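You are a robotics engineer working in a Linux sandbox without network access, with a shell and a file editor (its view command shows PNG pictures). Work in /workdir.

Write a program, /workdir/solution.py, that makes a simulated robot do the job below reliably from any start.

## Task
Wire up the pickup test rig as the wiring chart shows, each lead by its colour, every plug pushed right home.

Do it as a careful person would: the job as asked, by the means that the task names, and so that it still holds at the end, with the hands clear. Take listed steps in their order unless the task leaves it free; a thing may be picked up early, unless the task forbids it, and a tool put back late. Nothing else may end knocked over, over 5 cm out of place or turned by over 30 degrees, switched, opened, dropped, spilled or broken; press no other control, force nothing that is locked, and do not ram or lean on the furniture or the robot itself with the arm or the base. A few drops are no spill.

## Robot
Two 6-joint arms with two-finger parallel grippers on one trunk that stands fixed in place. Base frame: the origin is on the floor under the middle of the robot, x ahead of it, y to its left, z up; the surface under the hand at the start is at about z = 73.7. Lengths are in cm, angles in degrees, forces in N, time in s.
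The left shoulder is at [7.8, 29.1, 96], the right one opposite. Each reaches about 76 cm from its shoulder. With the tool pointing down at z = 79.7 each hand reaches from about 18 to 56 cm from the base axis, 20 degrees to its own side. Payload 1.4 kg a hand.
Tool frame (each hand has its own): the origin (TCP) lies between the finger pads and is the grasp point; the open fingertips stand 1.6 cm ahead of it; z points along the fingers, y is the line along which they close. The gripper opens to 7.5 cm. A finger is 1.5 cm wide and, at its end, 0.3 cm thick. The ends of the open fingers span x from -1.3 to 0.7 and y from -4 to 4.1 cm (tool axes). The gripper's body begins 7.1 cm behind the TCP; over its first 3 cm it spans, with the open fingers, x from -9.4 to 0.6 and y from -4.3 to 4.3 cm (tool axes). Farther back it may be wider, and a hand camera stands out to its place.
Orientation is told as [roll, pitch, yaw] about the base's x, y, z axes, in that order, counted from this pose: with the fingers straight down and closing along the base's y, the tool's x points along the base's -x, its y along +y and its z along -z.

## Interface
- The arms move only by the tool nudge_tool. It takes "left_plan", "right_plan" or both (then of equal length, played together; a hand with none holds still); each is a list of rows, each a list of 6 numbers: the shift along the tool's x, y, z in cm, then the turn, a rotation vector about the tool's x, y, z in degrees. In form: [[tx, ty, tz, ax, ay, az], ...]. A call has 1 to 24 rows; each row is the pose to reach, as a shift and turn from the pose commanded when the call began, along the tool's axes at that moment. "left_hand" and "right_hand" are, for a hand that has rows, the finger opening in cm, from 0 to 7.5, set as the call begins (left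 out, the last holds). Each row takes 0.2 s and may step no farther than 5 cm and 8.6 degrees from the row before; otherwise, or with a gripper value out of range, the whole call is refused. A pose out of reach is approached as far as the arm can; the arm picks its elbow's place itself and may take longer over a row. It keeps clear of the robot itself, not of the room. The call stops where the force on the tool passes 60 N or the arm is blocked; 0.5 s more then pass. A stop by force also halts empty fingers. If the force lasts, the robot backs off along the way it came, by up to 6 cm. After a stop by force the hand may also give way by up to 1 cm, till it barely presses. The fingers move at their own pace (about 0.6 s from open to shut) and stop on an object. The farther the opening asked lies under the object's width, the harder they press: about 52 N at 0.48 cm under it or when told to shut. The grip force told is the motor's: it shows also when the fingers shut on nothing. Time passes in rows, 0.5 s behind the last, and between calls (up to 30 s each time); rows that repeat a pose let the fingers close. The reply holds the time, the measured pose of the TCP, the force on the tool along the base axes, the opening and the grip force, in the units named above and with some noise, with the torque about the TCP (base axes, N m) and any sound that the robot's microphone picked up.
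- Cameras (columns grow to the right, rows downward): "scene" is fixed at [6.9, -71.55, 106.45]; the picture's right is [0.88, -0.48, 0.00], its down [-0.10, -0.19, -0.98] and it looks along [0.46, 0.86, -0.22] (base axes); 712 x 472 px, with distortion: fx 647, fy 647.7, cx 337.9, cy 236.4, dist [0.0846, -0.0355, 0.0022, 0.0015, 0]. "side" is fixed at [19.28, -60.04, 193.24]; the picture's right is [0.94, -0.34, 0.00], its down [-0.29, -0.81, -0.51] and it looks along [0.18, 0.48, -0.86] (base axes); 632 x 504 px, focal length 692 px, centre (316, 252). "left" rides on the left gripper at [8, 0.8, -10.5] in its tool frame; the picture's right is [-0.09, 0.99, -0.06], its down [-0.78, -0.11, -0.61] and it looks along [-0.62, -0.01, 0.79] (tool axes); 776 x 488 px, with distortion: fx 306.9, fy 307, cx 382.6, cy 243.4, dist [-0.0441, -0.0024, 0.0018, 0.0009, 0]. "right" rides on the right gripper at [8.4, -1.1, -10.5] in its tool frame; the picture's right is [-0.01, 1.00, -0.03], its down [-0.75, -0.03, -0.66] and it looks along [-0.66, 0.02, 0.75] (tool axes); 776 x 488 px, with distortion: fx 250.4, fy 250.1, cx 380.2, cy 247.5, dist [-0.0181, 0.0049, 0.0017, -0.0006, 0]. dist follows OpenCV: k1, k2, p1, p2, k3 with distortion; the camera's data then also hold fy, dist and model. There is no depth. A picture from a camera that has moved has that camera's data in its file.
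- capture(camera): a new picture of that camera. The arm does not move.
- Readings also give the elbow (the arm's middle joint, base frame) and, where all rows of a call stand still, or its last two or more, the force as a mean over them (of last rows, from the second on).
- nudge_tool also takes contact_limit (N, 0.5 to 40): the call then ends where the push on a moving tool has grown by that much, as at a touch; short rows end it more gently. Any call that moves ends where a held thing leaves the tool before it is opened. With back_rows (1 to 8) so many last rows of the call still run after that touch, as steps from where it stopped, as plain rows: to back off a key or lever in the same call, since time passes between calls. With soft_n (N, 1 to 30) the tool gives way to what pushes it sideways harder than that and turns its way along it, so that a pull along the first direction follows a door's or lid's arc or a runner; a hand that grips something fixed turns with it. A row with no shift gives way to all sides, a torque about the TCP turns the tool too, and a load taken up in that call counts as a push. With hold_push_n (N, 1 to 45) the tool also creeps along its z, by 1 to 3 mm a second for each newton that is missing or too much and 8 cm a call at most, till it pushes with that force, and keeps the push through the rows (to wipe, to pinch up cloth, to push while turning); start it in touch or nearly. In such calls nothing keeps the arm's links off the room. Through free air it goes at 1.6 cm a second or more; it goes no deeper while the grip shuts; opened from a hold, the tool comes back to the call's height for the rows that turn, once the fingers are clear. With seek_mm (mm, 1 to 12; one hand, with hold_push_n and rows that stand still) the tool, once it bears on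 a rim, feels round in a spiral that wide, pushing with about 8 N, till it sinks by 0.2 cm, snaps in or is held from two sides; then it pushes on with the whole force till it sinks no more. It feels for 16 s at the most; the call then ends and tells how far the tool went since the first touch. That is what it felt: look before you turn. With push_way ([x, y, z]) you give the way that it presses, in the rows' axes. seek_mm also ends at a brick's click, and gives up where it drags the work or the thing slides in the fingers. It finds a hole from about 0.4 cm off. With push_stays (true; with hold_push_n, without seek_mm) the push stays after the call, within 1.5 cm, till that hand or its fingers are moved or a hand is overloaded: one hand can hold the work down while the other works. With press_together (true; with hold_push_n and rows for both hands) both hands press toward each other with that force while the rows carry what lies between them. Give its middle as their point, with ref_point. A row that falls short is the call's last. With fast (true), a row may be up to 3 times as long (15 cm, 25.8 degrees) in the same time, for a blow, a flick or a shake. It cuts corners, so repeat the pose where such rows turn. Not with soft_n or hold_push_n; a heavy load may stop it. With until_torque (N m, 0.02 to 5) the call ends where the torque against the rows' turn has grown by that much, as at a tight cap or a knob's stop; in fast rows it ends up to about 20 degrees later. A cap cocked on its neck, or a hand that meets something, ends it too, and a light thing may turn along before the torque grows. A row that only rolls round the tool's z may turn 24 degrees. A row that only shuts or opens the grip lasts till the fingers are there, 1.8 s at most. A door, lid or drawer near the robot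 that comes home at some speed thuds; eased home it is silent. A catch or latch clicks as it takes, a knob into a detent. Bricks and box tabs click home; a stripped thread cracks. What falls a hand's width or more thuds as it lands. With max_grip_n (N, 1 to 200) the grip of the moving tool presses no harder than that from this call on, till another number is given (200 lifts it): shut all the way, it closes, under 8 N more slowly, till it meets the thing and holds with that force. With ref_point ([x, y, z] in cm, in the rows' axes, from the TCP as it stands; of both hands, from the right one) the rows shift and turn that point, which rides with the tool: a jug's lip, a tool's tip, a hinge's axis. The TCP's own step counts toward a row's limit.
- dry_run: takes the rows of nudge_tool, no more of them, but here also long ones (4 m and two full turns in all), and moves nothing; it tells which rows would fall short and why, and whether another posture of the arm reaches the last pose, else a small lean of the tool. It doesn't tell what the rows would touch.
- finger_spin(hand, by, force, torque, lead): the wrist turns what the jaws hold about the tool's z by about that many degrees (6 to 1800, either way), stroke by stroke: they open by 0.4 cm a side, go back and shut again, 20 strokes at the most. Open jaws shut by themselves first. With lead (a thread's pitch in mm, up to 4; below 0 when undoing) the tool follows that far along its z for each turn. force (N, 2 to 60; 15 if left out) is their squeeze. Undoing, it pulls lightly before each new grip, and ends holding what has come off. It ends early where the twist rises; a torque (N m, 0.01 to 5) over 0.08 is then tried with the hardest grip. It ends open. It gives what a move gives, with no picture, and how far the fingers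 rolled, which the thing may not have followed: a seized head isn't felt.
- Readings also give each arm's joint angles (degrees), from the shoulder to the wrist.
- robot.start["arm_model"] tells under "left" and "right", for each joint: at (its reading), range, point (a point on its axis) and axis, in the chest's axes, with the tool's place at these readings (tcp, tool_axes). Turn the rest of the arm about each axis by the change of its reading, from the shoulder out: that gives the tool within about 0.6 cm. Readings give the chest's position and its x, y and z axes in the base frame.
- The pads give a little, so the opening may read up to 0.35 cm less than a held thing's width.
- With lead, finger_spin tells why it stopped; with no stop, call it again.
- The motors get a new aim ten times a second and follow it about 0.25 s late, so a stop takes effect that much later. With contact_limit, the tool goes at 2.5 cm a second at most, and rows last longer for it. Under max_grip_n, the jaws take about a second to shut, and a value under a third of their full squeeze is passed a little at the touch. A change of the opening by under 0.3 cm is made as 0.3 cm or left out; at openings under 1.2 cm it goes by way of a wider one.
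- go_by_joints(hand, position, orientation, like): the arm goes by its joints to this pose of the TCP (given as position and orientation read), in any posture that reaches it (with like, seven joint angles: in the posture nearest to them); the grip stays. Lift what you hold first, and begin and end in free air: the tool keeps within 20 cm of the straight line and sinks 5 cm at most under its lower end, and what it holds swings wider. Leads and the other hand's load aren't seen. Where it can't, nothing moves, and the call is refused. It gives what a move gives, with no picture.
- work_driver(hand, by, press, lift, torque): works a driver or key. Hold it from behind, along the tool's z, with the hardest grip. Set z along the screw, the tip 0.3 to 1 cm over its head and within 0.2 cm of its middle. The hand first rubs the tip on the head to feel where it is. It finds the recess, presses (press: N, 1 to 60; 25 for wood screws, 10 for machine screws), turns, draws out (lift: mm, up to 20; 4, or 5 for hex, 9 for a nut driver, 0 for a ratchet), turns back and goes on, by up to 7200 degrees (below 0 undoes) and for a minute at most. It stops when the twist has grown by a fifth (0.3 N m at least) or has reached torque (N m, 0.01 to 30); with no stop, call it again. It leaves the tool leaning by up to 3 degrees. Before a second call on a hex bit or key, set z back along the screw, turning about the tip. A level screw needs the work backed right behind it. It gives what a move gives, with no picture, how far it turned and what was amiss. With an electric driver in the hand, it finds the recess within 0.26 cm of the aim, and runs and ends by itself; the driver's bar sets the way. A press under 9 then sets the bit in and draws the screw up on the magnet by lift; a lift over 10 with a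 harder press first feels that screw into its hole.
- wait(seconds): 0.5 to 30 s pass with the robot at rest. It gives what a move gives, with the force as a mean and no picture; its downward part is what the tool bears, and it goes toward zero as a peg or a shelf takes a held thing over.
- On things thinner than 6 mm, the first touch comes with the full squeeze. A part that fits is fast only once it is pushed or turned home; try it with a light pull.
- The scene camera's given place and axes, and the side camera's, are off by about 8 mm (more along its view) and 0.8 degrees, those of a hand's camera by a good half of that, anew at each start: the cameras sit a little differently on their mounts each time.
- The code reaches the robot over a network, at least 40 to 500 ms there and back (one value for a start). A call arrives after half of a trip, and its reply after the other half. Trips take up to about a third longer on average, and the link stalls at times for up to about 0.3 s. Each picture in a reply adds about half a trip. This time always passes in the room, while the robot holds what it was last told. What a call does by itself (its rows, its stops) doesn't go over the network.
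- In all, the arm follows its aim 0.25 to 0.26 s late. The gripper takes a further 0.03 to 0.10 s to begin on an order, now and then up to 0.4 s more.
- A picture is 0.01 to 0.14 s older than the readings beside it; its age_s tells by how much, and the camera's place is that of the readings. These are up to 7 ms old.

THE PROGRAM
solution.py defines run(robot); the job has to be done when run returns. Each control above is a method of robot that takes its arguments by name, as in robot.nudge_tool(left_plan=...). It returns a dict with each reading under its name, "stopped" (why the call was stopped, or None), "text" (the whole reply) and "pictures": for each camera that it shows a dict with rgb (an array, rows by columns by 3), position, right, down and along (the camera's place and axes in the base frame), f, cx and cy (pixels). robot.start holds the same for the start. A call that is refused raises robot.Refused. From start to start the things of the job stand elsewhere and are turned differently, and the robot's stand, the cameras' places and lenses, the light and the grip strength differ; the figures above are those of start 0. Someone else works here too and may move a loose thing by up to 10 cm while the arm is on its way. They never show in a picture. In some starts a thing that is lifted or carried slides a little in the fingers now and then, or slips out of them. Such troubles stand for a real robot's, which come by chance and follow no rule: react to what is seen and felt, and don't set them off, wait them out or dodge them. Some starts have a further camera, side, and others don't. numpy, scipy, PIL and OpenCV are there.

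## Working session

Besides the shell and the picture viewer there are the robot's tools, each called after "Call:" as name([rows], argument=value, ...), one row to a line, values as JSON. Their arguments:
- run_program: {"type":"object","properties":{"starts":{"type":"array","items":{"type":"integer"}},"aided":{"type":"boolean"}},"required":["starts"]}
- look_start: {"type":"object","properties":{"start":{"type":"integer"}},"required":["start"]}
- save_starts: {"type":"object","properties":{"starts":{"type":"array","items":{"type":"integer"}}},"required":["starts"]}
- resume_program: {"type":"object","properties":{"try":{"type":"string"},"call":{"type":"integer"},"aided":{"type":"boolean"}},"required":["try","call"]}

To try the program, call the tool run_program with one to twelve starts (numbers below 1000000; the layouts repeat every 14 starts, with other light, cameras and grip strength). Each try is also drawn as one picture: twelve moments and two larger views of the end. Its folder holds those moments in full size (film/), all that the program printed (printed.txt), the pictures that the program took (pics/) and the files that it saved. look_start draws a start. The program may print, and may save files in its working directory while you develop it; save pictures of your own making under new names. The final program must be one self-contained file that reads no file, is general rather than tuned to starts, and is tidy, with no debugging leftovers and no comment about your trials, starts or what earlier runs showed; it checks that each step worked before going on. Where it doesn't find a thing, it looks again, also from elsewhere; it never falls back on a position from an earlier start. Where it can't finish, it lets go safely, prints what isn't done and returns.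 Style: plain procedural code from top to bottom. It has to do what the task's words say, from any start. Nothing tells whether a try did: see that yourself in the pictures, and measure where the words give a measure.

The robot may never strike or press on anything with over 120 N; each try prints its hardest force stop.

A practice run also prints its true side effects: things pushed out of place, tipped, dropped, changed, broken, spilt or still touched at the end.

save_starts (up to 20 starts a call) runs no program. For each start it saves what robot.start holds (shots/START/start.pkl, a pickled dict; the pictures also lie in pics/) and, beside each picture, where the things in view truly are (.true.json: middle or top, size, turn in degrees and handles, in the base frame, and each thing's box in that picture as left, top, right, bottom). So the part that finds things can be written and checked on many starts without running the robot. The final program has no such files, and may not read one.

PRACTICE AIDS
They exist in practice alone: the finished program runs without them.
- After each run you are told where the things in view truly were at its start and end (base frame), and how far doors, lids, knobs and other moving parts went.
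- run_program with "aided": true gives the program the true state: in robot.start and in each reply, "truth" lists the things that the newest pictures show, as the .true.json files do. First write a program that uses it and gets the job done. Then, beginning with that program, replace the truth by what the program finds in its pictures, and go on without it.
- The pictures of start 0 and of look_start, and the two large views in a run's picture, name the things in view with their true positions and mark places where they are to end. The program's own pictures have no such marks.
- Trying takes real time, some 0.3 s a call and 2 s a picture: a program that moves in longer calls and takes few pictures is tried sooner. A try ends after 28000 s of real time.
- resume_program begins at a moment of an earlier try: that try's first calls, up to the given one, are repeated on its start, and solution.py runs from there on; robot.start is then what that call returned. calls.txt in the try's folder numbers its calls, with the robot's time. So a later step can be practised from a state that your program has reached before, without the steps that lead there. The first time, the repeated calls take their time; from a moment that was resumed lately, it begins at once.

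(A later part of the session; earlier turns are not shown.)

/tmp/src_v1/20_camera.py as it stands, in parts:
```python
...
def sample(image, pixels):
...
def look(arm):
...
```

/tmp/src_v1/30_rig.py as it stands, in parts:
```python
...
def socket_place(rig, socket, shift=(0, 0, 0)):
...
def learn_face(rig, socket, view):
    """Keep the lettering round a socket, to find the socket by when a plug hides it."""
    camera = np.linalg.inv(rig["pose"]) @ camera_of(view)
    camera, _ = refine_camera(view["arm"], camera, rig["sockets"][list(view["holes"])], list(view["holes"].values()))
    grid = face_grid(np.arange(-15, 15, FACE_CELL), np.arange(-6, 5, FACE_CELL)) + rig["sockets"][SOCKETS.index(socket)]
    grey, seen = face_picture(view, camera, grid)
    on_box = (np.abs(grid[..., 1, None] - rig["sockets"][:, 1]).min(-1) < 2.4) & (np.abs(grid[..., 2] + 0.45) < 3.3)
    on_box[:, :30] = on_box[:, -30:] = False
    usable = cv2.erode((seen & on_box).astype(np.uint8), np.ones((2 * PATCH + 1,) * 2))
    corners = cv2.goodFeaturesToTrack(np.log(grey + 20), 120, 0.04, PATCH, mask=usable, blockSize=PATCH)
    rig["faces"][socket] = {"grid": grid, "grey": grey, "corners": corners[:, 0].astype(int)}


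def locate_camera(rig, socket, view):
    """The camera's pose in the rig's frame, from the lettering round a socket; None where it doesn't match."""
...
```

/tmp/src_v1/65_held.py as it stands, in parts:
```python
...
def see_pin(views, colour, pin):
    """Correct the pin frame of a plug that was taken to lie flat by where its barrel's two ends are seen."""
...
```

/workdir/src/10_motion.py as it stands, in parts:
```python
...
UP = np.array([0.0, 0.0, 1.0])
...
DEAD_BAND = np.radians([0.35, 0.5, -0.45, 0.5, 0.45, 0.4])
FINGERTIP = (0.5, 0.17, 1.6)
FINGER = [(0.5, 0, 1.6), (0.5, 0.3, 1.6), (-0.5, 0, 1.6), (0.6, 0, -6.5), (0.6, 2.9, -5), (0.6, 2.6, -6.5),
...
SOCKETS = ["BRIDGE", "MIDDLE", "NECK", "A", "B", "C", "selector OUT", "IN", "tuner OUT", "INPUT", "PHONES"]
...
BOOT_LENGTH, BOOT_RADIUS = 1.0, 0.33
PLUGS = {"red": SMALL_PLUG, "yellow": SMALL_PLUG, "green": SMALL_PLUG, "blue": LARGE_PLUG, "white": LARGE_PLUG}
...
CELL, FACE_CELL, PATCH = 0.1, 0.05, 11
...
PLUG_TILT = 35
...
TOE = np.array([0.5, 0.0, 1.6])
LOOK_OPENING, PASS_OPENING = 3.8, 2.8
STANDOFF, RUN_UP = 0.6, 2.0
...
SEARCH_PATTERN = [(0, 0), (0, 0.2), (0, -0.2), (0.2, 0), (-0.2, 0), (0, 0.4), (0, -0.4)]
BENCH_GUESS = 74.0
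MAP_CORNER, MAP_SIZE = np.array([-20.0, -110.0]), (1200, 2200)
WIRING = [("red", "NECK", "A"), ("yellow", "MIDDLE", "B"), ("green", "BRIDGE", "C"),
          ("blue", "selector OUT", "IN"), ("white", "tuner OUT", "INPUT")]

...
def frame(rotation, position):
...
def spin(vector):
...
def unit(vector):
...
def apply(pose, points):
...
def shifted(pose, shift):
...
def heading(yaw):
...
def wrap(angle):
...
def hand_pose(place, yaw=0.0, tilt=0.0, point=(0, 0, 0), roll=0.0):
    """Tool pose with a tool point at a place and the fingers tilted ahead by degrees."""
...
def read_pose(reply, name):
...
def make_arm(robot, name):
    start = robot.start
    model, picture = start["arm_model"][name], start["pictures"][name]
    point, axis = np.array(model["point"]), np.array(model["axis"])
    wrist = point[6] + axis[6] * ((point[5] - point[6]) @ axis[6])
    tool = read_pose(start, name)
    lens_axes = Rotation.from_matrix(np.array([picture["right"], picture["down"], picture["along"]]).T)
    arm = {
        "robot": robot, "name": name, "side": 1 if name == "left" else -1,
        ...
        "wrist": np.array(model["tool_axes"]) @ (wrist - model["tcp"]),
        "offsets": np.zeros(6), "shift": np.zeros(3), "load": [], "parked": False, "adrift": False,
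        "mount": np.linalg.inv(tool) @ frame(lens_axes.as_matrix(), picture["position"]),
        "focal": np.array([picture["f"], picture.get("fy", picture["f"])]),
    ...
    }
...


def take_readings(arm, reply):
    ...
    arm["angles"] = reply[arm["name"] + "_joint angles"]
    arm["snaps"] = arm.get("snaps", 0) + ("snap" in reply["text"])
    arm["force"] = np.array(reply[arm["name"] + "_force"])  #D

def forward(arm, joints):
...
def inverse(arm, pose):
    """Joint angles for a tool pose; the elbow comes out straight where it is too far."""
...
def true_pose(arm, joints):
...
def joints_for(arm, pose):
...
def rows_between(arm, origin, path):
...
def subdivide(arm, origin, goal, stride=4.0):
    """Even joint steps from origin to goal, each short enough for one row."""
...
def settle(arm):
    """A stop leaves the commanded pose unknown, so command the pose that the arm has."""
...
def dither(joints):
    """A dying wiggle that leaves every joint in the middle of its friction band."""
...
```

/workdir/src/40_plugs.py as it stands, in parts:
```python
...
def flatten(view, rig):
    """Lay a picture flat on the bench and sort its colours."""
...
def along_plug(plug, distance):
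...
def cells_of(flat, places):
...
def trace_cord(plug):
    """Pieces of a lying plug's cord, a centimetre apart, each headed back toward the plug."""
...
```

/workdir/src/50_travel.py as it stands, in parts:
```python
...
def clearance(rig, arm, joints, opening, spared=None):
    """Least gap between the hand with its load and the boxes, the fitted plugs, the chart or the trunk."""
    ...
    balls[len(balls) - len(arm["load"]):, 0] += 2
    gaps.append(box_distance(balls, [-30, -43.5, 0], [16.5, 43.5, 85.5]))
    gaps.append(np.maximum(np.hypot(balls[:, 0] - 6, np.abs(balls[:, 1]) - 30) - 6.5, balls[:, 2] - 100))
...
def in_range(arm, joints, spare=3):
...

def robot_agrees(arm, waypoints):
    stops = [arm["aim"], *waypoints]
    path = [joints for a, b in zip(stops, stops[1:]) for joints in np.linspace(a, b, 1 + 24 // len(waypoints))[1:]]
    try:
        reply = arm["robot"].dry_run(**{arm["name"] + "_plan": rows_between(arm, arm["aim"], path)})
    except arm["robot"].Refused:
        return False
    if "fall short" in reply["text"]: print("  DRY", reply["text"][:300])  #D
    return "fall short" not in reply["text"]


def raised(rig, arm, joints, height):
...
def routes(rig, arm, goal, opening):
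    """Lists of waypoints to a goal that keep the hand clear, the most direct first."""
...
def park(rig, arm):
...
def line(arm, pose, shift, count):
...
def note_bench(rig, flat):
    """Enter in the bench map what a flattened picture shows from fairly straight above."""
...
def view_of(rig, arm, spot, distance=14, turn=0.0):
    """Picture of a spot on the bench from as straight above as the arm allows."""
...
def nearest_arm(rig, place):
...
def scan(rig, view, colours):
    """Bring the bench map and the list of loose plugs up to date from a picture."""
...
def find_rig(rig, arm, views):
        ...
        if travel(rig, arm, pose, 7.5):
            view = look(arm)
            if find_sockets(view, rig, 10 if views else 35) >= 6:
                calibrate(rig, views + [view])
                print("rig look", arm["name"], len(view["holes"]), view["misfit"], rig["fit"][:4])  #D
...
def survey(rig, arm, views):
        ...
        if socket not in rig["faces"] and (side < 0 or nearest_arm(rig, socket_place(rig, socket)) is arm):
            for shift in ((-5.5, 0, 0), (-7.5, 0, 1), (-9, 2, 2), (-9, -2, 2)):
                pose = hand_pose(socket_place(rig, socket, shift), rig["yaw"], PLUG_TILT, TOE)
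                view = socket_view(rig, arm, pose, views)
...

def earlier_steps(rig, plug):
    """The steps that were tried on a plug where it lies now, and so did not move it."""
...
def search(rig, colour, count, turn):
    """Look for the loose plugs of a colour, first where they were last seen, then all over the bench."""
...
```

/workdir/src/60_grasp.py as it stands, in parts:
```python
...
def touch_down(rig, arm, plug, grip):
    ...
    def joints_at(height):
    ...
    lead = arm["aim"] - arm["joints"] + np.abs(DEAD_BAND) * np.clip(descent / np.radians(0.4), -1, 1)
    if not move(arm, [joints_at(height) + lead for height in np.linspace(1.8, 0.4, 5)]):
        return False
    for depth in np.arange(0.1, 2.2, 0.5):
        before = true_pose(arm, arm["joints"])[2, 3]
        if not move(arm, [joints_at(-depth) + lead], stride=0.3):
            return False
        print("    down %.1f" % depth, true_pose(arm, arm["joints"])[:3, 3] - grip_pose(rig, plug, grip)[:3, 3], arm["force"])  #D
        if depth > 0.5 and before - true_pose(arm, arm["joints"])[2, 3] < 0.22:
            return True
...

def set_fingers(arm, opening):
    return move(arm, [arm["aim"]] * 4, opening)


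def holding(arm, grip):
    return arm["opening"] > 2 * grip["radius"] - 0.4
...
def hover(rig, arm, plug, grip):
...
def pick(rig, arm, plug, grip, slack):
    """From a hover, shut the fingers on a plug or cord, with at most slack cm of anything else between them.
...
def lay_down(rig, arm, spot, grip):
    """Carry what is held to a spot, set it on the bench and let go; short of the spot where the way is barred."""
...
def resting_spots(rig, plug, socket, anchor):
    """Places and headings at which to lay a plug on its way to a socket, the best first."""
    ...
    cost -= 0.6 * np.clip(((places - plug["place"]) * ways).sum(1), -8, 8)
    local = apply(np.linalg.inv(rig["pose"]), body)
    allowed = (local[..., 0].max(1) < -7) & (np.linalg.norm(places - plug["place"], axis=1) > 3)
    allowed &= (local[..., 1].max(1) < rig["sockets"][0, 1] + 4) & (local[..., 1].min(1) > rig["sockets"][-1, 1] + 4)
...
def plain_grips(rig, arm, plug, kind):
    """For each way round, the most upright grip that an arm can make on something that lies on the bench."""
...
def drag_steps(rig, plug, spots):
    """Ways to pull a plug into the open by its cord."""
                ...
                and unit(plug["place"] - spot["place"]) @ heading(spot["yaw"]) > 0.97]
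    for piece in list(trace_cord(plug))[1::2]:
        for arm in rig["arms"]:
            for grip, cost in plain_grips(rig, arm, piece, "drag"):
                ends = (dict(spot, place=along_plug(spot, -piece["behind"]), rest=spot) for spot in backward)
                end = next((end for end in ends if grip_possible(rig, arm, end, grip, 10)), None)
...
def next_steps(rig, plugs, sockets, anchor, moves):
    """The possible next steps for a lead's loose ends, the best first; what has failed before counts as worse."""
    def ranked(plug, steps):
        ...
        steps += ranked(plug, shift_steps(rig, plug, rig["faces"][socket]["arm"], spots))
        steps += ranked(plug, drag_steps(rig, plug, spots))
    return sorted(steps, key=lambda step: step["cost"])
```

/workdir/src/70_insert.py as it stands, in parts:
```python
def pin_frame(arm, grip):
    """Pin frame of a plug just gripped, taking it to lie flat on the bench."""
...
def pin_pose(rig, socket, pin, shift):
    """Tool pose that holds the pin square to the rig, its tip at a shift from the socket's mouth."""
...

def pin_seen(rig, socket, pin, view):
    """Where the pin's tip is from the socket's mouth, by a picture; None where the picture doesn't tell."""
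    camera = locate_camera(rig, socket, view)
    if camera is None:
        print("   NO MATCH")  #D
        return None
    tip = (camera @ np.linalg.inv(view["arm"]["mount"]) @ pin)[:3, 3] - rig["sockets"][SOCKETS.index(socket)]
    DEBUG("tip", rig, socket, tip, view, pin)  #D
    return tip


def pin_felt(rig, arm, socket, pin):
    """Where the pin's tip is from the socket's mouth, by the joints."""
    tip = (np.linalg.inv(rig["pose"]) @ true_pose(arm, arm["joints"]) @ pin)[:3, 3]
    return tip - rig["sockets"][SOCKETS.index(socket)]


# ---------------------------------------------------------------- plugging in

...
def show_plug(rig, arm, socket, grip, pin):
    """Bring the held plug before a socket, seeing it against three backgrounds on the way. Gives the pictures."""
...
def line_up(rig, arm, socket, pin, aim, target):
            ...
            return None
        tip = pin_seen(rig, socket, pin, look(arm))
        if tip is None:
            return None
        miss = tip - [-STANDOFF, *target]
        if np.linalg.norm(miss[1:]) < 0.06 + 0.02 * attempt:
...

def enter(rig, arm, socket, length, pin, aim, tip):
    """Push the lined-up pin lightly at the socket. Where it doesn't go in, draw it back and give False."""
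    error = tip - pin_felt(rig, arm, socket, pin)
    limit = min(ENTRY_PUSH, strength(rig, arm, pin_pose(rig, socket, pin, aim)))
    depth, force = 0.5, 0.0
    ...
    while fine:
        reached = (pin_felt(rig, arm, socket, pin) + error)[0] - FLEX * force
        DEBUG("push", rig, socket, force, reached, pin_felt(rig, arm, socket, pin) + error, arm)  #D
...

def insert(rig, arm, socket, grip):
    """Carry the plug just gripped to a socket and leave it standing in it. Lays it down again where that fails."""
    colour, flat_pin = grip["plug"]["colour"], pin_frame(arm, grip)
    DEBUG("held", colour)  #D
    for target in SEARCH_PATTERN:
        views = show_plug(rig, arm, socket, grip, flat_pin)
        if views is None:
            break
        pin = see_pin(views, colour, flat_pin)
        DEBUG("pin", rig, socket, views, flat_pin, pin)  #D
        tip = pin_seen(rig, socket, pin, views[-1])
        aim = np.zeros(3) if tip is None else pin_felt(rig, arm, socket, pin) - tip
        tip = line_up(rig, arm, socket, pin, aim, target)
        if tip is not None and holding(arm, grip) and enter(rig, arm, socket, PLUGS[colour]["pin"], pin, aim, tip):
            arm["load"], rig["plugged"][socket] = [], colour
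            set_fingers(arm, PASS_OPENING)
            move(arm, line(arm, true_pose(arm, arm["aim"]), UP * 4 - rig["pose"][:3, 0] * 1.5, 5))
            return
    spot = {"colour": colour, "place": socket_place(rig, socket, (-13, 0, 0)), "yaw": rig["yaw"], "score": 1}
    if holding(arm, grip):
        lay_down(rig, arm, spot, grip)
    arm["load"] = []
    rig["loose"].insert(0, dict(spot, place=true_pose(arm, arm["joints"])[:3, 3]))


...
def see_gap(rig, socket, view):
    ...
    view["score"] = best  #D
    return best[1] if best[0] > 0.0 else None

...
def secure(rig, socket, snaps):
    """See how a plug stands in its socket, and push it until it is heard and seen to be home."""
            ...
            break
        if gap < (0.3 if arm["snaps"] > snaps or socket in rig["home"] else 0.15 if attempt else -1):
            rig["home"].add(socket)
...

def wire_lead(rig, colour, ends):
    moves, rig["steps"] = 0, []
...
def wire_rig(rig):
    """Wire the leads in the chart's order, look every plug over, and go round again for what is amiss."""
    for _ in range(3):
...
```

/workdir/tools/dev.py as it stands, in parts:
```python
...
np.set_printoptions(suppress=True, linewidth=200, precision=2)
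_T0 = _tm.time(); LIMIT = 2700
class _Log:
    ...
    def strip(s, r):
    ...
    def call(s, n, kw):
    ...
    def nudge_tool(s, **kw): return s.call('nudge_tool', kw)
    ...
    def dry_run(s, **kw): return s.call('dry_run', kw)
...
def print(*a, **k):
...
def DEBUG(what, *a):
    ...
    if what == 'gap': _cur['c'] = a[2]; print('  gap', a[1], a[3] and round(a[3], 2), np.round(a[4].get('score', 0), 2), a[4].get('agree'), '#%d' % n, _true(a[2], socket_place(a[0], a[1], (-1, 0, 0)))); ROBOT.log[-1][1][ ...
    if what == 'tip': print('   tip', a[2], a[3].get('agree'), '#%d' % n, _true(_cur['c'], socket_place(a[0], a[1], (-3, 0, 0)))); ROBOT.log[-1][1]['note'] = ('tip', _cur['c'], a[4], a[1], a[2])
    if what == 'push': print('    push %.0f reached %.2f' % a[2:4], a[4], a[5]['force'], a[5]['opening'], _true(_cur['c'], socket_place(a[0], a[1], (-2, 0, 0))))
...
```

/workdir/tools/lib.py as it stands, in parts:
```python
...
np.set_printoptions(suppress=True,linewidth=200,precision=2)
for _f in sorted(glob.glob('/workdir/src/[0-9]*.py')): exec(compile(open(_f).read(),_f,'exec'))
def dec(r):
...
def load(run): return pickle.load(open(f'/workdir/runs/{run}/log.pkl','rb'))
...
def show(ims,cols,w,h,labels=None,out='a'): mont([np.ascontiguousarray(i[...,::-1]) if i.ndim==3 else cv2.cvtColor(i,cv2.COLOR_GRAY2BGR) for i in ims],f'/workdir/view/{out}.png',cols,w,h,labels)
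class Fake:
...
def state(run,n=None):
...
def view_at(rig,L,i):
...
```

View /workdir/view/a.png

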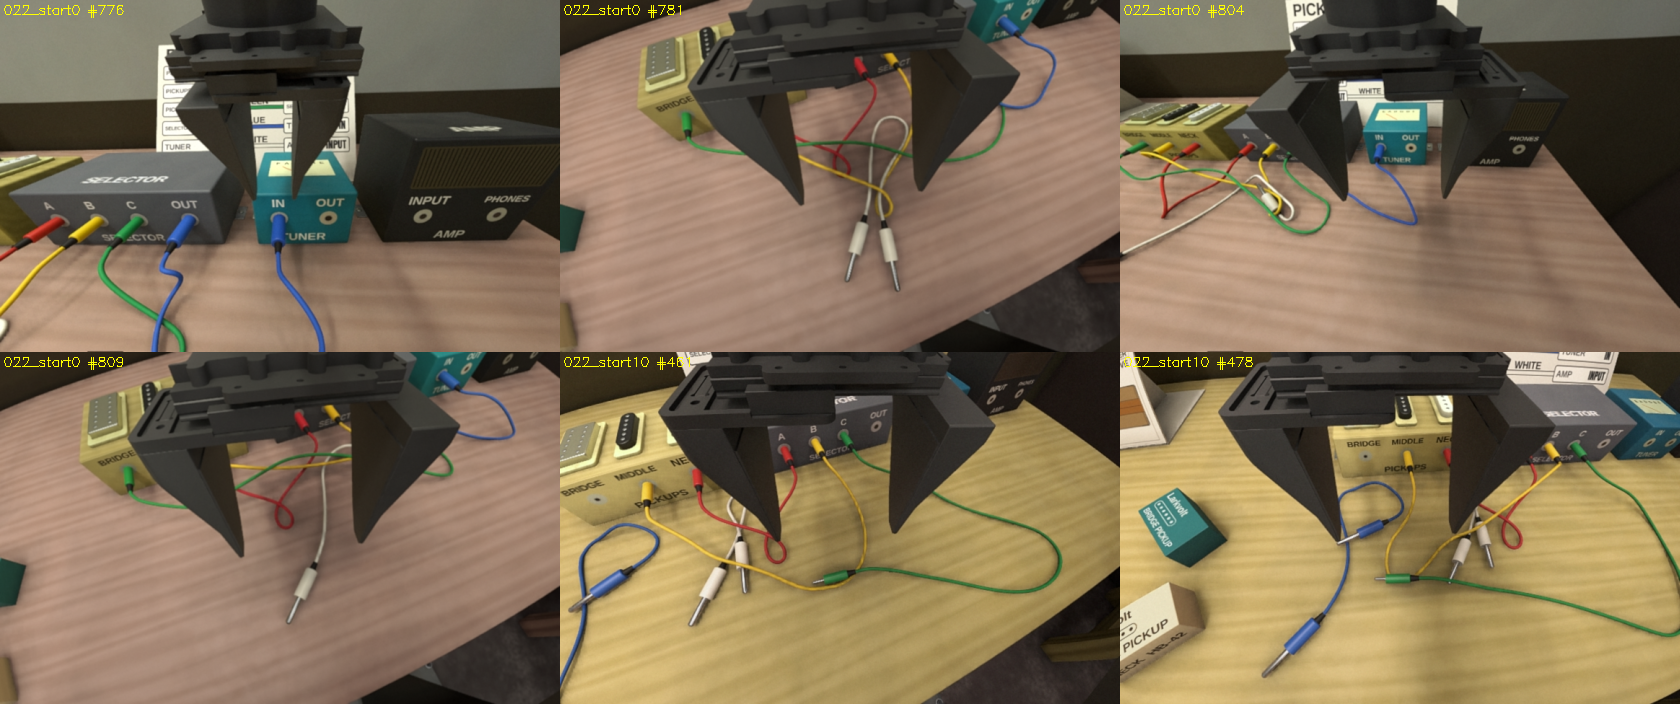

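```bash
cd /workdir && cat > /tmp/a.py <<'E'
exec(open('/workdir/tools/lib.py').read())
import re
run='022_start6';L=load(run);rig=state(run,719);v=view_at(rig,L,722)
p=scan(rig,v,['green'])[0];T=list(trace_cord(p));print([(round(t['place'][0],1),round(t['place'][1],1),round(np.degrees(t['yaw']))) for t in T])
print([len(list(plain_grips(rig,a,t,'drag'))) for t in T for a in rig['arms']])
S=resting_spots(rig,p,'BRIDGE','C');print(len(S),len([s for s in S if 7<np.linalg.norm(p['place']-s['place'])<14 and unit(p['place']-s['place'])@heading(s['yaw'])>0.97]))
# self collisions
def seg(p,a,b):
    t=np.clip((p-a)@(b-a)/((b-a)@(b-a)),0,1);return np.linalg.norm(p-a-t*(b-a))
def feats(arm,P):
    j=inverse(arm,P);lean=np.cumsum(j[1:4]);pts=arm['base']+np.vstack([[arm['shoulder'],0,0],np.cumsum(arm['links'][:,None]*np.c_[np.sin(lean),0*lean,np.cos(lean)],0)+[arm['shoulder'],0,0]])@spin(UP*j[0]).T
    cam=(P@arm['given_mount'])[:3,3]
    return np.r_[np.degrees(j[2:]),seg(cam,pts[0],pts[1]),seg(cam,pts[1],pts[2]),np.linalg.norm(pts[2]-pts[0]),np.linalg.norm(pts[3]-pts[0])]
rig['plugged']={};rig['pose']=shifted(rig['pose'],np.array([99,0,-20.]));ok=[];bad=[]
for r in('021_start0','021_start1'):
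    a=make_arm(Fake(load(r)),'left')
    for op,P,t in pickle.load(open(f'/workdir/runs/{r}/probe.pkl','rb')):
        m=re.search(r'\(row (\d+): ([^;]*); short by (\S+) cm and (\S+)',t);k=int(m[1])-1 if m else len(P)
        if k>5: ok.append(np.r_[clearance(rig,a,inverse(a,P[k-1]),op),feats(a,P[k-1])])
        if m and 'body' in m[2] and k>5: bad.append(np.r_[clearance(rig,a,inverse(a,P[k]),op),feats(a,P[k]),P[k][:3,3],op,float(m[3])])
ok=np.array(ok);bad=np.array(bad);np.set_printoptions(precision=1)
print(len(ok),len(bad),np.percentile(ok[:,0],[1,5,20,50]),np.percentile(bad[:,0],[50,80,90,95]),ok[:,5:].min(0));print(bad[np.argsort(-bad[:,0])][:14])
rig=state(run,719);a=rig['arms'][0]
for pl,yaw,tilt in(([31.63,35,81.09],0,35),([20.64,11.82,81.14],-49,-28),([19.86,12.05,80.84],-46,-15)):
    j=joints_for(a,hand_pose(np.array(pl),np.radians(yaw),tilt));print(clearance(rig,a,j,3.8),clearance(rig,a,j,7.5),feats(a,forward(a,j)))
E
OMP_NUM_THREADS=1 python3 /tmp/a.py
```

```text
[(np.float64(16.3), np.float64(2.5), 91), (np.float64(16.4), np.float64(1.5), 91), (np.float64(16.4), np.float64(0.5), 94), (np.float64(16.6), np.float64(-0.5), 97), (np.float64(16.7), np.float64(-1.5), 97), (np.float64(16.9), np.float64(-2.5), 100), (np.float64(17.1), np.float64(-3.5), 100), (np.float64(17.3), np.float64(-4.4), 106), (np.float64(17.6), np.float64(-5.4), 106), (np.float64(18.0), np.float64(-6.3), 112), (np.float64(18.4), np.float64(-7.2), 112)]
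[0, 0, 0, 0, 0, 0, 0, 0, 0, 0, 0, 0, 0, 0, 0, 0, 0, 0, 0, 0, 0, 0]
10099 114
1400 1039 [-1.9 -1.1 -0.3  0.4] [-0.9 -0.3  0.1  0.3] [ 3.9 11.9  9.1  7.9]
[[  5.4 107.4  72.9 -59.4 -75.3  20.3  21.2  30.6  26.6  13.5   3.4  94.2   2.5   0.8]
 [  4.2  84.6  69.  -44.5 -65.2  28.1  21.3  38.2  36.   12.   -6.5  91.5   2.5   1.2]
 [  4.  121.9  84.  -28.7  21.8  10.5  13.7  25.1  19.3  12.   16.9  92.8   2.5   0.5]
 [  3.5 120.4  27.9 -40.8 -71.6  29.1  20.8  25.7  26.7  12.   -5.2  91.9   7.5   1.6]
 [  2.5 119.5  90.8 -24.4 -14.2   3.7  13.5  26.   19.7  16.6  27.4  93.4   7.5   0.5]
 [  2.2 122.7  85.9  22.   -5.3   3.9  14.1  24.8  18.8  18.1  30.9  95.    2.5   0.7]
 [  2.1 123.5  81.8 -56.9 -92.3  13.7  21.3  24.5  18.8  13.5  12.9  90.6   7.5   0.4]
 [  2.   82.   84.9 -46.2 -88.   28.9  21.1  39.   35.   13.5  -2.8  90.    7.5   0.6]
 [  1.8 122.   42.8 -56.2 -77.4  24.9  21.2  25.   24.   12.    0.3  90.8   2.5   0.9]
 [  1.7 149.8  14.7 -42.5   0.2  11.1  17.9  13.5  14.9  15.1   7.2  90.    2.5   0.5]
 [  1.5 123.1  84.5  -2.3   7.8   4.8  14.8  24.6  18.7  12.   21.   93.7   2.5   0.7]
 [  1.5 123.   88.9 -23.7   0.2   4.9  13.1  24.6  18.4  15.1  25.7  91.8   2.5   0.5]
 [  1.5 122.7  84.3  23.4  -0.3   4.5  14.6  24.8  18.9  15.1  21.4  93.9   7.5   1. ]
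 [  1.4 139.8  78.4  15.3 -78.   15.6  17.3  17.8  11.8  19.6  31.4  91.2   2.5   0.4]]
0.7232590125013116 0.7232590125013116 [147.1   2.9   7.5  10.7  16.7  18.8  14.7  17.5]
0.9677388048123667 -0.4054643372825808 [91.3 74.4  0.5 -4.9 16.1 16.5 36.1 32.9]
-0.23787091595919918 -1.3256804090773127 [105.7  59.5   0.7  -8.5  15.3  18.2  31.2  29. ]
```

```bash
cd /workdir && cat > /tmp/a.py <<'E'
exec(open('/workdir/tools/lib.py').read())
ims=[]
for run,n,i,c in (('022_start6',719,722,'green'),('022_start8',751,None,'white')):
    L=load(run);rig=state(run,n);i=i or next(j for j in range(n+1,n+20) if L[j][0]=='capture');v=view_at(rig,L,i)
    P=scan(rig,v,[c]);f=P[0]['flat'];im=f['rgb'].copy()
    m=cv2.cvtColor((f['maps'][c]*f['seen']*200+50*f['seen']).astype(np.uint8),cv2.COLOR_GRAY2RGB)
    for p in P:
        for t in trace_cord(p): cv2.circle(m,tuple(int(x) for x in cells_of(f,t['place'])),2,(255,0,0),-1)
    ims+=[im[::-1,::-1],m[::-1,::-1]]
show(ims,4,420,420)
E
OMP_NUM_THREADS=1 python3 /tmp/a.py
```

```text
(no output)
```

View /workdir/view/a.png

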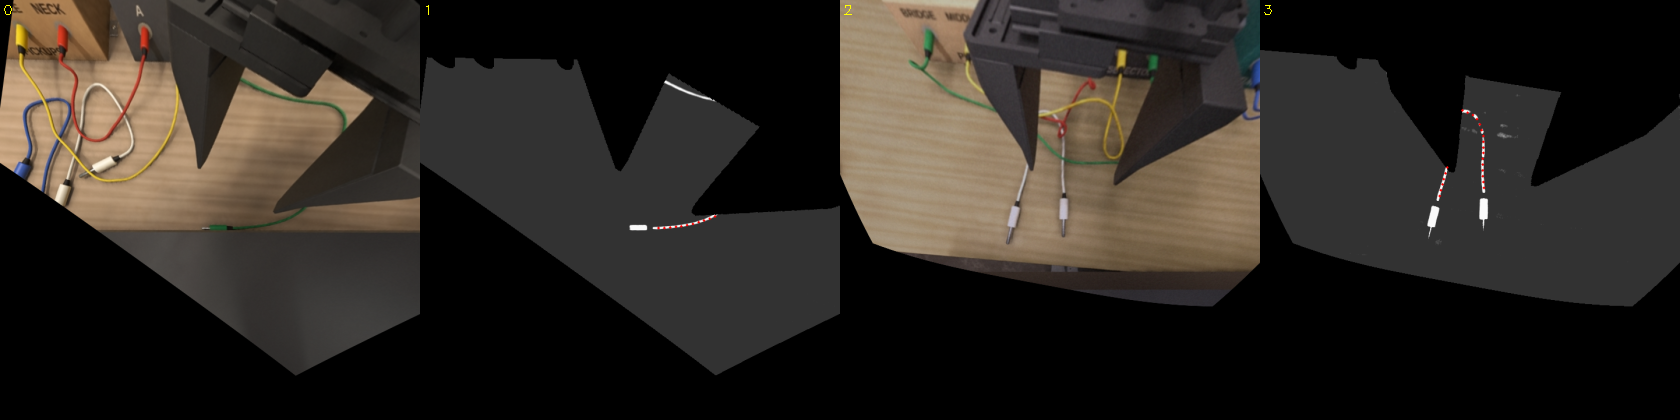

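```bash
cd /workdir && cat > /tmp/a.py <<'E'
exec(open('/workdir/tools/lib.py').read())
R=[]
for run in ('022_start1','022_start8','022_start10'):
    L=load(run);A={n:make_arm(Fake(L),n) for n in('left','right')};C={n:forward(a,a['aim']) for n,a in A.items()};prev=None
    for n,kw,r in L[1:]:
        if n=='go_by_joints': C[kw['hand']]=read_pose({'h_position':kw['position'],'h_orientation':kw['orientation']},'h')
        if n=='nudge_tool':
            h='left' if 'left_plan' in kw else 'right';row=kw[h+'_plan'][-1];C[h]=C[h]@frame(spin(np.radians(row[3:])),row[:3])
            if prev=='dry_run': R.append(np.r_[np.degrees(inverse(A[h],C[h])-inverse(A[h],read_pose(r,h))),r[h+'_force'],r[h+'_gripper_width']])
        prev=n
R=np.array(R)
for m in (R[:,9]>1.5,R[:,9]<1.5): print(m.sum());print(np.percentile(R[m,:9],[0,2,50,98,100],axis=0))
E
OMP_NUM_THREADS=1 python3 /tmp/a.py
python3 - <<'E'
def sub(f,a,b):
    f='/workdir/src/'+f;s=open(f).read(); assert a in s,(f,a); open(f,'w').write(s.replace(a,b))
sub('10_motion.py','''WIRING = [("red", "NECK", "A"), ("yellow", "MIDDLE", "B"), ("green", "BRIDGE", "C"),
          ("blue", "selector OUT", "IN"), ("white", "tuner OUT", "INPUT")]''','''WIRING = [("white", "tuner OUT", "INPUT"), ("blue", "selector OUT", "IN"),
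          ("red", "NECK", "A"), ("yellow", "MIDDLE", "B"), ("green", "BRIDGE", "C")]''')
sub('30_rig.py','.min(-1) < 2.4)','.min(-1) < 3.0)')
sub('30_rig.py','120, 0.04, PATCH, mask','150, 0.03, 8, mask')
sub('50_travel.py','''            for shift in ((-5.5, 0, 0), (-7.5, 0, 1), (-9, 2, 2), (-9, -2, 2)):
                pose = hand_pose(socket_place(rig, socket, shift), rig["yaw"], PLUG_TILT, TOE)''','''            for *shift, tilt in ((-4, 0, 4, 45), (-5, 0, 5, 35), (-8, 2, 5, 35), (-8, -2, 5, 35)):
                pose = hand_pose(socket_place(rig, socket, shift), rig["yaw"], tilt, TOE)''')
E
```

```text
362
[[-0.55 -0.86 -1.75 -1.37 -0.78 -0.91 -2.9  -2.8  -1.3 ]
 [-0.36 -0.56 -0.99 -0.94 -0.57 -0.52 -1.98 -1.3  -0.9 ]
 [-0.    0.29 -0.    0.    0.03 -0.01  0.    0.    0.  ]
 [ 0.34  0.82  0.71  0.64  0.54  0.58  1.3   1.2   1.18]
 [ 0.46  1.04  1.1   1.14  0.63  0.86  2.3   1.9   2.  ]]
136
[[ -0.5   -0.8   -0.67  -0.9   -8.59  -2.2   -1.8  -11.6   -1.7 ]
 [ -0.32  -0.41  -0.52  -0.76  -0.52  -0.53  -1.4   -1.23  -1.43]
 [ -0.03   0.36   0.12  -0.23   0.03   0.07   0.     0.     0.1 ]
 [  0.31   0.68   0.57   0.45   0.52   0.5    1.66   1.3    1.33]
 [  3.22   0.85   2.55  11.63   0.79   0.57   3.5    1.4    1.6 ]]
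```

```bash
cd /workdir && cat > tools/ed.py <<'E'
def sub(f,a,b):
    import glob
    f=glob.glob('/workdir/src/%s*'%f)[0] if f[0].isdigit() else '/workdir/tools/'+f
    s=open(f).read(); assert a in s,(f,a); open(f,'w').write(s.replace(a,b))
def fn(f,name,new):
    import glob,re
    f=glob.glob('/workdir/src/%s*'%f)[0];s=open(f).read();a=s.index('def %s('%name);m=re.search(r'\n\n\n(?=\S)|\n*\Z',s[a:]);open(f,'w').write(s[:a]+new.strip('\n')+s[a+m.start():])
E
cat > /tmp/e.py <<'E'
exec(open('/workdir/tools/ed.py').read())
sub('10','FINGERTIP = (','MAX_LAG = np.radians([3, 3, 3, 8, 8, 8])\nFINGERTIP = (')
sub('10','"adrift": False,','"adrift": False,\n        "snaps": 0, "error": np.zeros(3),')
sub('10','''arm["snaps"] = arm.get("snaps", 0) + ("snap" in reply["text"])''','''arm["snaps"] += "snap" in reply["text"]''')
fn('10','move','''
def play(arm, path, opening=None):
    """One call's worth of joint steps. False where the arm was stopped or fell short."""
    grip = {} if opening is None else {arm["name"] + "_hand": float(opening)}
    reply = arm["robot"].nudge_tool(**{arm["name"] + "_plan": rows_between(arm, arm["aim"], path)}, **grip)
    take_readings(arm, reply)
    arm["aim"], arm["parked"] = path[-1], False
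    if "heard" in reply["text"]: print("  HEARD", [l for l in reply["text"].split("\\n") if "heard" in l])  #D
    if reply["stopped"] or "out of reach" in reply["text"]:
        print("SHORT", arm["name"], reply["stopped"], [l[:150] for l in reply["text"].split("\\n") if "out of reach" in l])  #D
        arm["aim"], arm["adrift"] = arm["joints"], True
        return False
    return True


def move(arm, waypoints, opening=None, stride=4.0, pressing=False, rows=24):
    """Go through joint waypoints, so many rows a call. Unless pressing, turn back where something holds the hand."""
    path = [arm["aim"]]
    for goal in waypoints:
        path += subdivide(arm, path[-1], goal, stride)
    for first in range(1, len(path), rows):
        if not play(arm, path[first:first + rows], opening):
            return False
        if not pressing and (np.abs(arm["joints"] - arm["aim"]) > MAX_LAG).any():
            print("NOTE held back", arm["force"], np.degrees(arm["joints"] - arm["aim"]))  #D
            lags = [(np.abs(joints - arm["joints"]) / MAX_LAG).sum() for joints in path[:first + rows]]
            move(arm, [path[max(np.argmin(lags) - 1, 0)]], pressing=True)
            arm["adrift"] = True
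            return False
    return True
''')
fn('50','robot_agrees','''
def robot_agrees(arm, waypoints):
    stops = [arm["aim"], *waypoints]
    path = [joints for a, b in zip(stops, stops[1:]) for joints in np.linspace(a, b, 1 + 24 // len(waypoints))[1:]]
    try:
        reply = arm["robot"].dry_run(**{arm["name"] + "_plan": rows_between(arm, arm["aim"], path)})
    except arm["robot"].Refused:
        return False
    if "fall short" in reply["text"]: print("  DRY", reply["text"][:300])  #D
    return "fall short" not in reply["text"]
''')
fn('50','go_to','''
def go_to(rig, arm, pose, opening=None):
    """Take the hand to a pose by a clear way; with a lead in it, in short stages that feel the cord's pull."""
    goal = joints_for(arm, pose)
    if not in_range(arm, goal, 0):
        return False
    if arm["adrift"]:
        settle(arm)
    if opening is not None and opening < arm["opening"] - 1:
        set_fingers(arm, opening)
    for route in routes(rig, arm, goal, max(opening or 0, arm["opening"])):
        if robot_agrees(arm, route):
            return move(arm, route + [goal], opening, rows=3 if arm["load"] else 24)
    print("  NO ROUTE", arm["name"], pose[:3, 3])  #D
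    return False
''')
fn('50','travel','''
def travel(rig, arm, pose, opening=None):
    park(rig, arm["other"])
    return go_to(rig, arm, pose, opening)


def set_fingers(arm, opening):
    return move(arm, [arm["aim"]] * 4, opening, pressing=True)
''')
sub('60','''def set_fingers(arm, opening):
    return move(arm, [arm["aim"]] * 4, opening)


''','')
sub('60','''    if not move(arm, [joints_at(height) + lead for height in np.linspace(1.8, 0.4, 5)]):
        return False
    for depth in np.arange(0.1, 2.2, 0.5):
        before = true_pose(arm, arm["joints"])[2, 3]
        if not move(arm, [joints_at(-depth) + lead], stride=0.3):''','''    if not move(arm, [joints_at(height) + lead for height in np.linspace(1.8, 0.4, 5)], pressing=True):
        return False
    for depth in np.arange(0.1, 2.2, 0.5):
        before = true_pose(arm, arm["joints"])[2, 3]
        if not move(arm, [joints_at(-depth) + lead], stride=0.3, pressing=True):''')
sub('60','''        if depth > 0.5 and before - true_pose(arm, arm["joints"])[2, 3] < 0.22:''','''        if arm["force"][2] > 12 or (depth > 0.5 and before - true_pose(arm, arm["joints"])[2, 3] < 0.22):''')
sub('10','''_force"])  #D''','''_force"])''')
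fn('40','trace_cord','''
def trace_cord(flat, piece):
    """Further pieces of a cord, a centimetre apart, each headed back toward its plug."""
    own, turns, pieces = flat["maps"][piece["colour"]] * flat["seen"], np.radians(np.arange(-45, 46, 3)), []
    while piece["behind"] < 26:
        rays = piece["place"] - heading(piece["yaw"] + turns)[:, None] * np.linspace(0.4, 1.8, 8)[:, None]
        scores = sample(own, cells_of(flat, rays)).mean(1) - 0.2 * np.abs(turns)
        if scores.max() < 0.15:
            break
        yaw = wrap(piece["yaw"] + turns[scores.argmax()])
        piece = dict(piece, place=piece["place"] - heading(yaw), yaw=yaw, behind=piece["behind"] + 1, flat=flat)
        pieces.append(piece)
    return pieces
''')
sub('50','def earlier_steps(','''def follow_cord(rig, plug):
    """Pieces of a lying plug's cord, with a second look from where they end while none can be reached."""
    back = PLUGS[plug["colour"]]["half"] + BOOT_LENGTH
    pieces = trace_cord(plug["flat"], dict(plug, place=along_plug(plug, -back), behind=back))
    if pieces and max(piece["place"][0] for piece in pieces) < TRUNK_FRONT + 7:
        view = view_of(rig, nearest_arm(rig, pieces[-1]["place"]), pieces[-1]["place"] + [9, 0, 0])
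        pieces += trace_cord(flatten(view, rig), pieces[-1]) if view else []
    return pieces


def earlier_steps(''')
sub('10','BENCH_GUESS = 74.0','BENCH_GUESS, TRUNK_FRONT = 74.0, 16.5')
sub('50','[16.5, 43.5, 85.5]','[TRUNK_FRONT, 43.5, 85.5]')
sub('60','list(trace_cord(plug))[1::2]','follow_cord(rig, plug)[1::2]')
sub('60','''        steps += ranked(plug, drag_steps(rig, plug, spots))''','''        if not any(step["cost"] < 50 + 12 * moves and "spot" in step for step in steps):
            steps += ranked(plug, drag_steps(rig, plug, spots))''')
sub('60','''    local = apply(np.linalg.inv(rig["pose"]), body)
''','''    cost += sum(8.0 * (np.linalg.norm(places - step["goal"], axis=1) < 5) for step in rig["steps"][-3:])
    local = apply(np.linalg.inv(rig["pose"]), body)
''')
fn('70','pin_seen','''
def pin_seen(rig, socket, pin, view):
    """Where the pin's tip is from the socket's mouth, by a picture.
    Where the picture doesn't tell, the joints do, less the error that they showed last."""
    arm, camera = view["arm"], locate_camera(rig, socket, view)
    if camera is not None:
        seen = camera @ np.linalg.inv(arm["mount"]) @ pin
        arm["error"] = (seen - np.linalg.inv(rig["pose"]) @ true_pose(arm, view["joints"]) @ pin)[:3, 3]
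    DEBUG("tip", rig, socket, pin_felt(rig, arm, socket, pin), view, pin, camera is None)  #D
    return pin_felt(rig, arm, socket, pin)
''')
sub('70','return tip - rig["sockets"][SOCKETS.index(socket)]\n\n\n# ---','return tip + arm["error"] - rig["sockets"][SOCKETS.index(socket)]\n\n\n# ---')
fn('70','line_up','''
def line_up(rig, arm, socket, pin, target):
    """Bring the pin to just before the socket, always by the same run-up, so that friction repeats itself.
    Gives the shift that has to be added to the arm's aim here, or None."""
    aim = np.r_[0, target] - arm["error"]
    for attempt in range(5):
        start = pin_pose(rig, socket, pin, aim + [-STANDOFF - RUN_UP, 0, 0])
        if not move(arm, dither(joints_for(arm, start)) + line(arm, start, rig["pose"][:3, 0] * RUN_UP, 10)):
            return None
        miss = pin_seen(rig, socket, pin, look(arm)) - [-STANDOFF, *target]
        if attempt == 4 or np.linalg.norm(miss[1:]) < 0.06 + 0.02 * attempt:
            return aim - miss * [1, 0, 0]
        aim = aim - miss * (1 if attempt < 2 else 0.6)
''')
sub('70','def enter(rig, arm, socket, length, pin, aim, tip):','def enter(rig, arm, socket, length, pin, aim):')
sub('70','''    error = tip - pin_felt(rig, arm, socket, pin)
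''','')
sub('70','(pin_felt(rig, arm, socket, pin) + error)[0]','pin_felt(rig, arm, socket, pin)[0]')
sub('70','pin_felt(rig, arm, socket, pin) + error','pin_felt(rig, arm, socket, pin)')
fn('70','insert','''
def insert(rig, arm, socket, grip):
    """Carry the plug just gripped to a socket and leave it standing in it, or else put it back where it lay."""
    colour, flat_pin = grip["plug"]["colour"], pin_frame(arm, grip)
    arm["error"] = np.zeros(3)
    DEBUG("held", colour)  #D
    for target in SEARCH_PATTERN:
        views = show_plug(rig, arm, socket, grip, flat_pin)
        if views is None:
            break
        pin = see_pin(views, colour, flat_pin)
        DEBUG("pin", rig, socket, views, flat_pin, pin)  #D
        for view in views[1:]:
            pin_seen(rig, socket, pin, view)
        aim = line_up(rig, arm, socket, pin, target)
        if aim is not None and holding(arm, grip) and enter(rig, arm, socket, PLUGS[colour]["pin"], pin, aim):
            arm["load"], rig["plugged"][socket] = [], colour
            set_fingers(arm, PASS_OPENING)
            move(arm, line(arm, true_pose(arm, arm["aim"]), UP * 4 - rig["pose"][:3, 0] * 1.5, 5))
            return
    if holding(arm, grip):
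        lay_down(rig, arm, grip["plug"], grip)
    arm["load"] = []
''')
sub('70','''    tip = pin_seen(rig, socket, pin, look(arm))
    aim = seat + away - (pin_felt(rig, arm, socket, pin) if tip is None else tip)
    error = seat + away - aim - pin_felt(rig, arm, socket, pin)  #D
''','''    arm["error"] = np.zeros(3)
    aim = seat + away - pin_seen(rig, socket, pin, look(arm))
''')
sub('70','''    view = look(arm)
    gap = see_gap''','''    view = look(arm)
    note_bench(rig, flatten(view, rig))
    gap = see_gap''')
sub('70','best[1] if best[0] > 0.0 else None','best[1] if best[0] > 0.6 else None')
sub('70','''if gap < (0.3 if arm["snaps"] > snaps or socket in rig["home"] else 0.15 if attempt else -1):''','''if gap < (0.18 if arm["snaps"] > snaps or socket in rig["home"] else 0.05 if attempt else -1):''')
fn('70','wire_lead','''
def first_feasible(rig, steps):
    """Bring a hand over the first of the steps that it can get to, and give that step."""
    for step in steps[:5]:
        DEBUG("plan", step)  #D
        if hover(rig, step["arm"], step["at"], step["grip"]):
            return step
    return None


def take_step(rig, step):
    """Pick a lead up as planned, and shift it or plug it in. Tells whether it was picked up."""
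    arm, plug = step["arm"], step["plug"]
    slack = 0.08 if "socket" in step or len(earlier_steps(rig, plug)) < 2 else 2
    rig["steps"].append({"colour": plug["colour"], "place": plug["place"], "key": step["key"],
                         "goal": step.get("spot", plug)["place"]})
    grip = pick(rig, arm, step["at"], step["grip"], slack)
    if grip is None:
        return False
    snaps = arm["snaps"]
    if "spot" in step:
        lay_down(rig, arm, step["spot"], grip)
    else:
        insert(rig, arm, step["socket"], grip)
    rig["loose"] = [other for other in rig["loose"] if other is not plug]
    if step.get("socket") in rig["plugged"]:
        secure(rig, step["socket"], snaps)
    else:
        place = step["spot"]["rest"] if grip["kind"] == "drag" else true_pose(arm, arm["joints"])[:3, 3]
        rig["loose"].insert(0, dict(plug, place=place))
    return True


def wire_lead(rig, colour, ends):
    moves, rig["steps"] = 0, []
    for attempt in range(16):
        sockets = [socket for socket in ends if socket not in rig["plugged"]]
        if not sockets:
            return
        anchor = next((socket for socket in ends if socket in rig["plugged"]), None)
        DEBUG("step", rig, colour, attempt)  #D
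        plugs = search(rig, colour, len(sockets), 0.0) or search(rig, colour, len(sockets), 0.7)
        step = first_feasible(rig, next_steps(rig, plugs, sockets, anchor, moves))
        if step is None:
            print("  no plan", len(plugs))  #D
            return
        if take_step(rig, step):
            moves = 0 if "socket" in step else moves + 1
''')
sub('60','rest=spot)','rest=spot["place"])')
sub('70',"Wire the leads in the chart's order, look","Wire the leads, the short ones first so that none is caught under a long one, look")
sub('dev.py',"if what == 'tip': print('   tip',","if what == 'tip': print('   NO MATCH' if a[5] else '   tip',")
sub('dev.py',"a[3].get('agree'), '#%d' % n,","a[3].get('agree'), 'err', a[3]['arm']['error'], '#%d' % n,")
sub('dev.py','LIMIT = 2700','LIMIT = 3600')
E
python3 /tmp/e.py && python3 tools/build.py
```

```text
1585 lines
```

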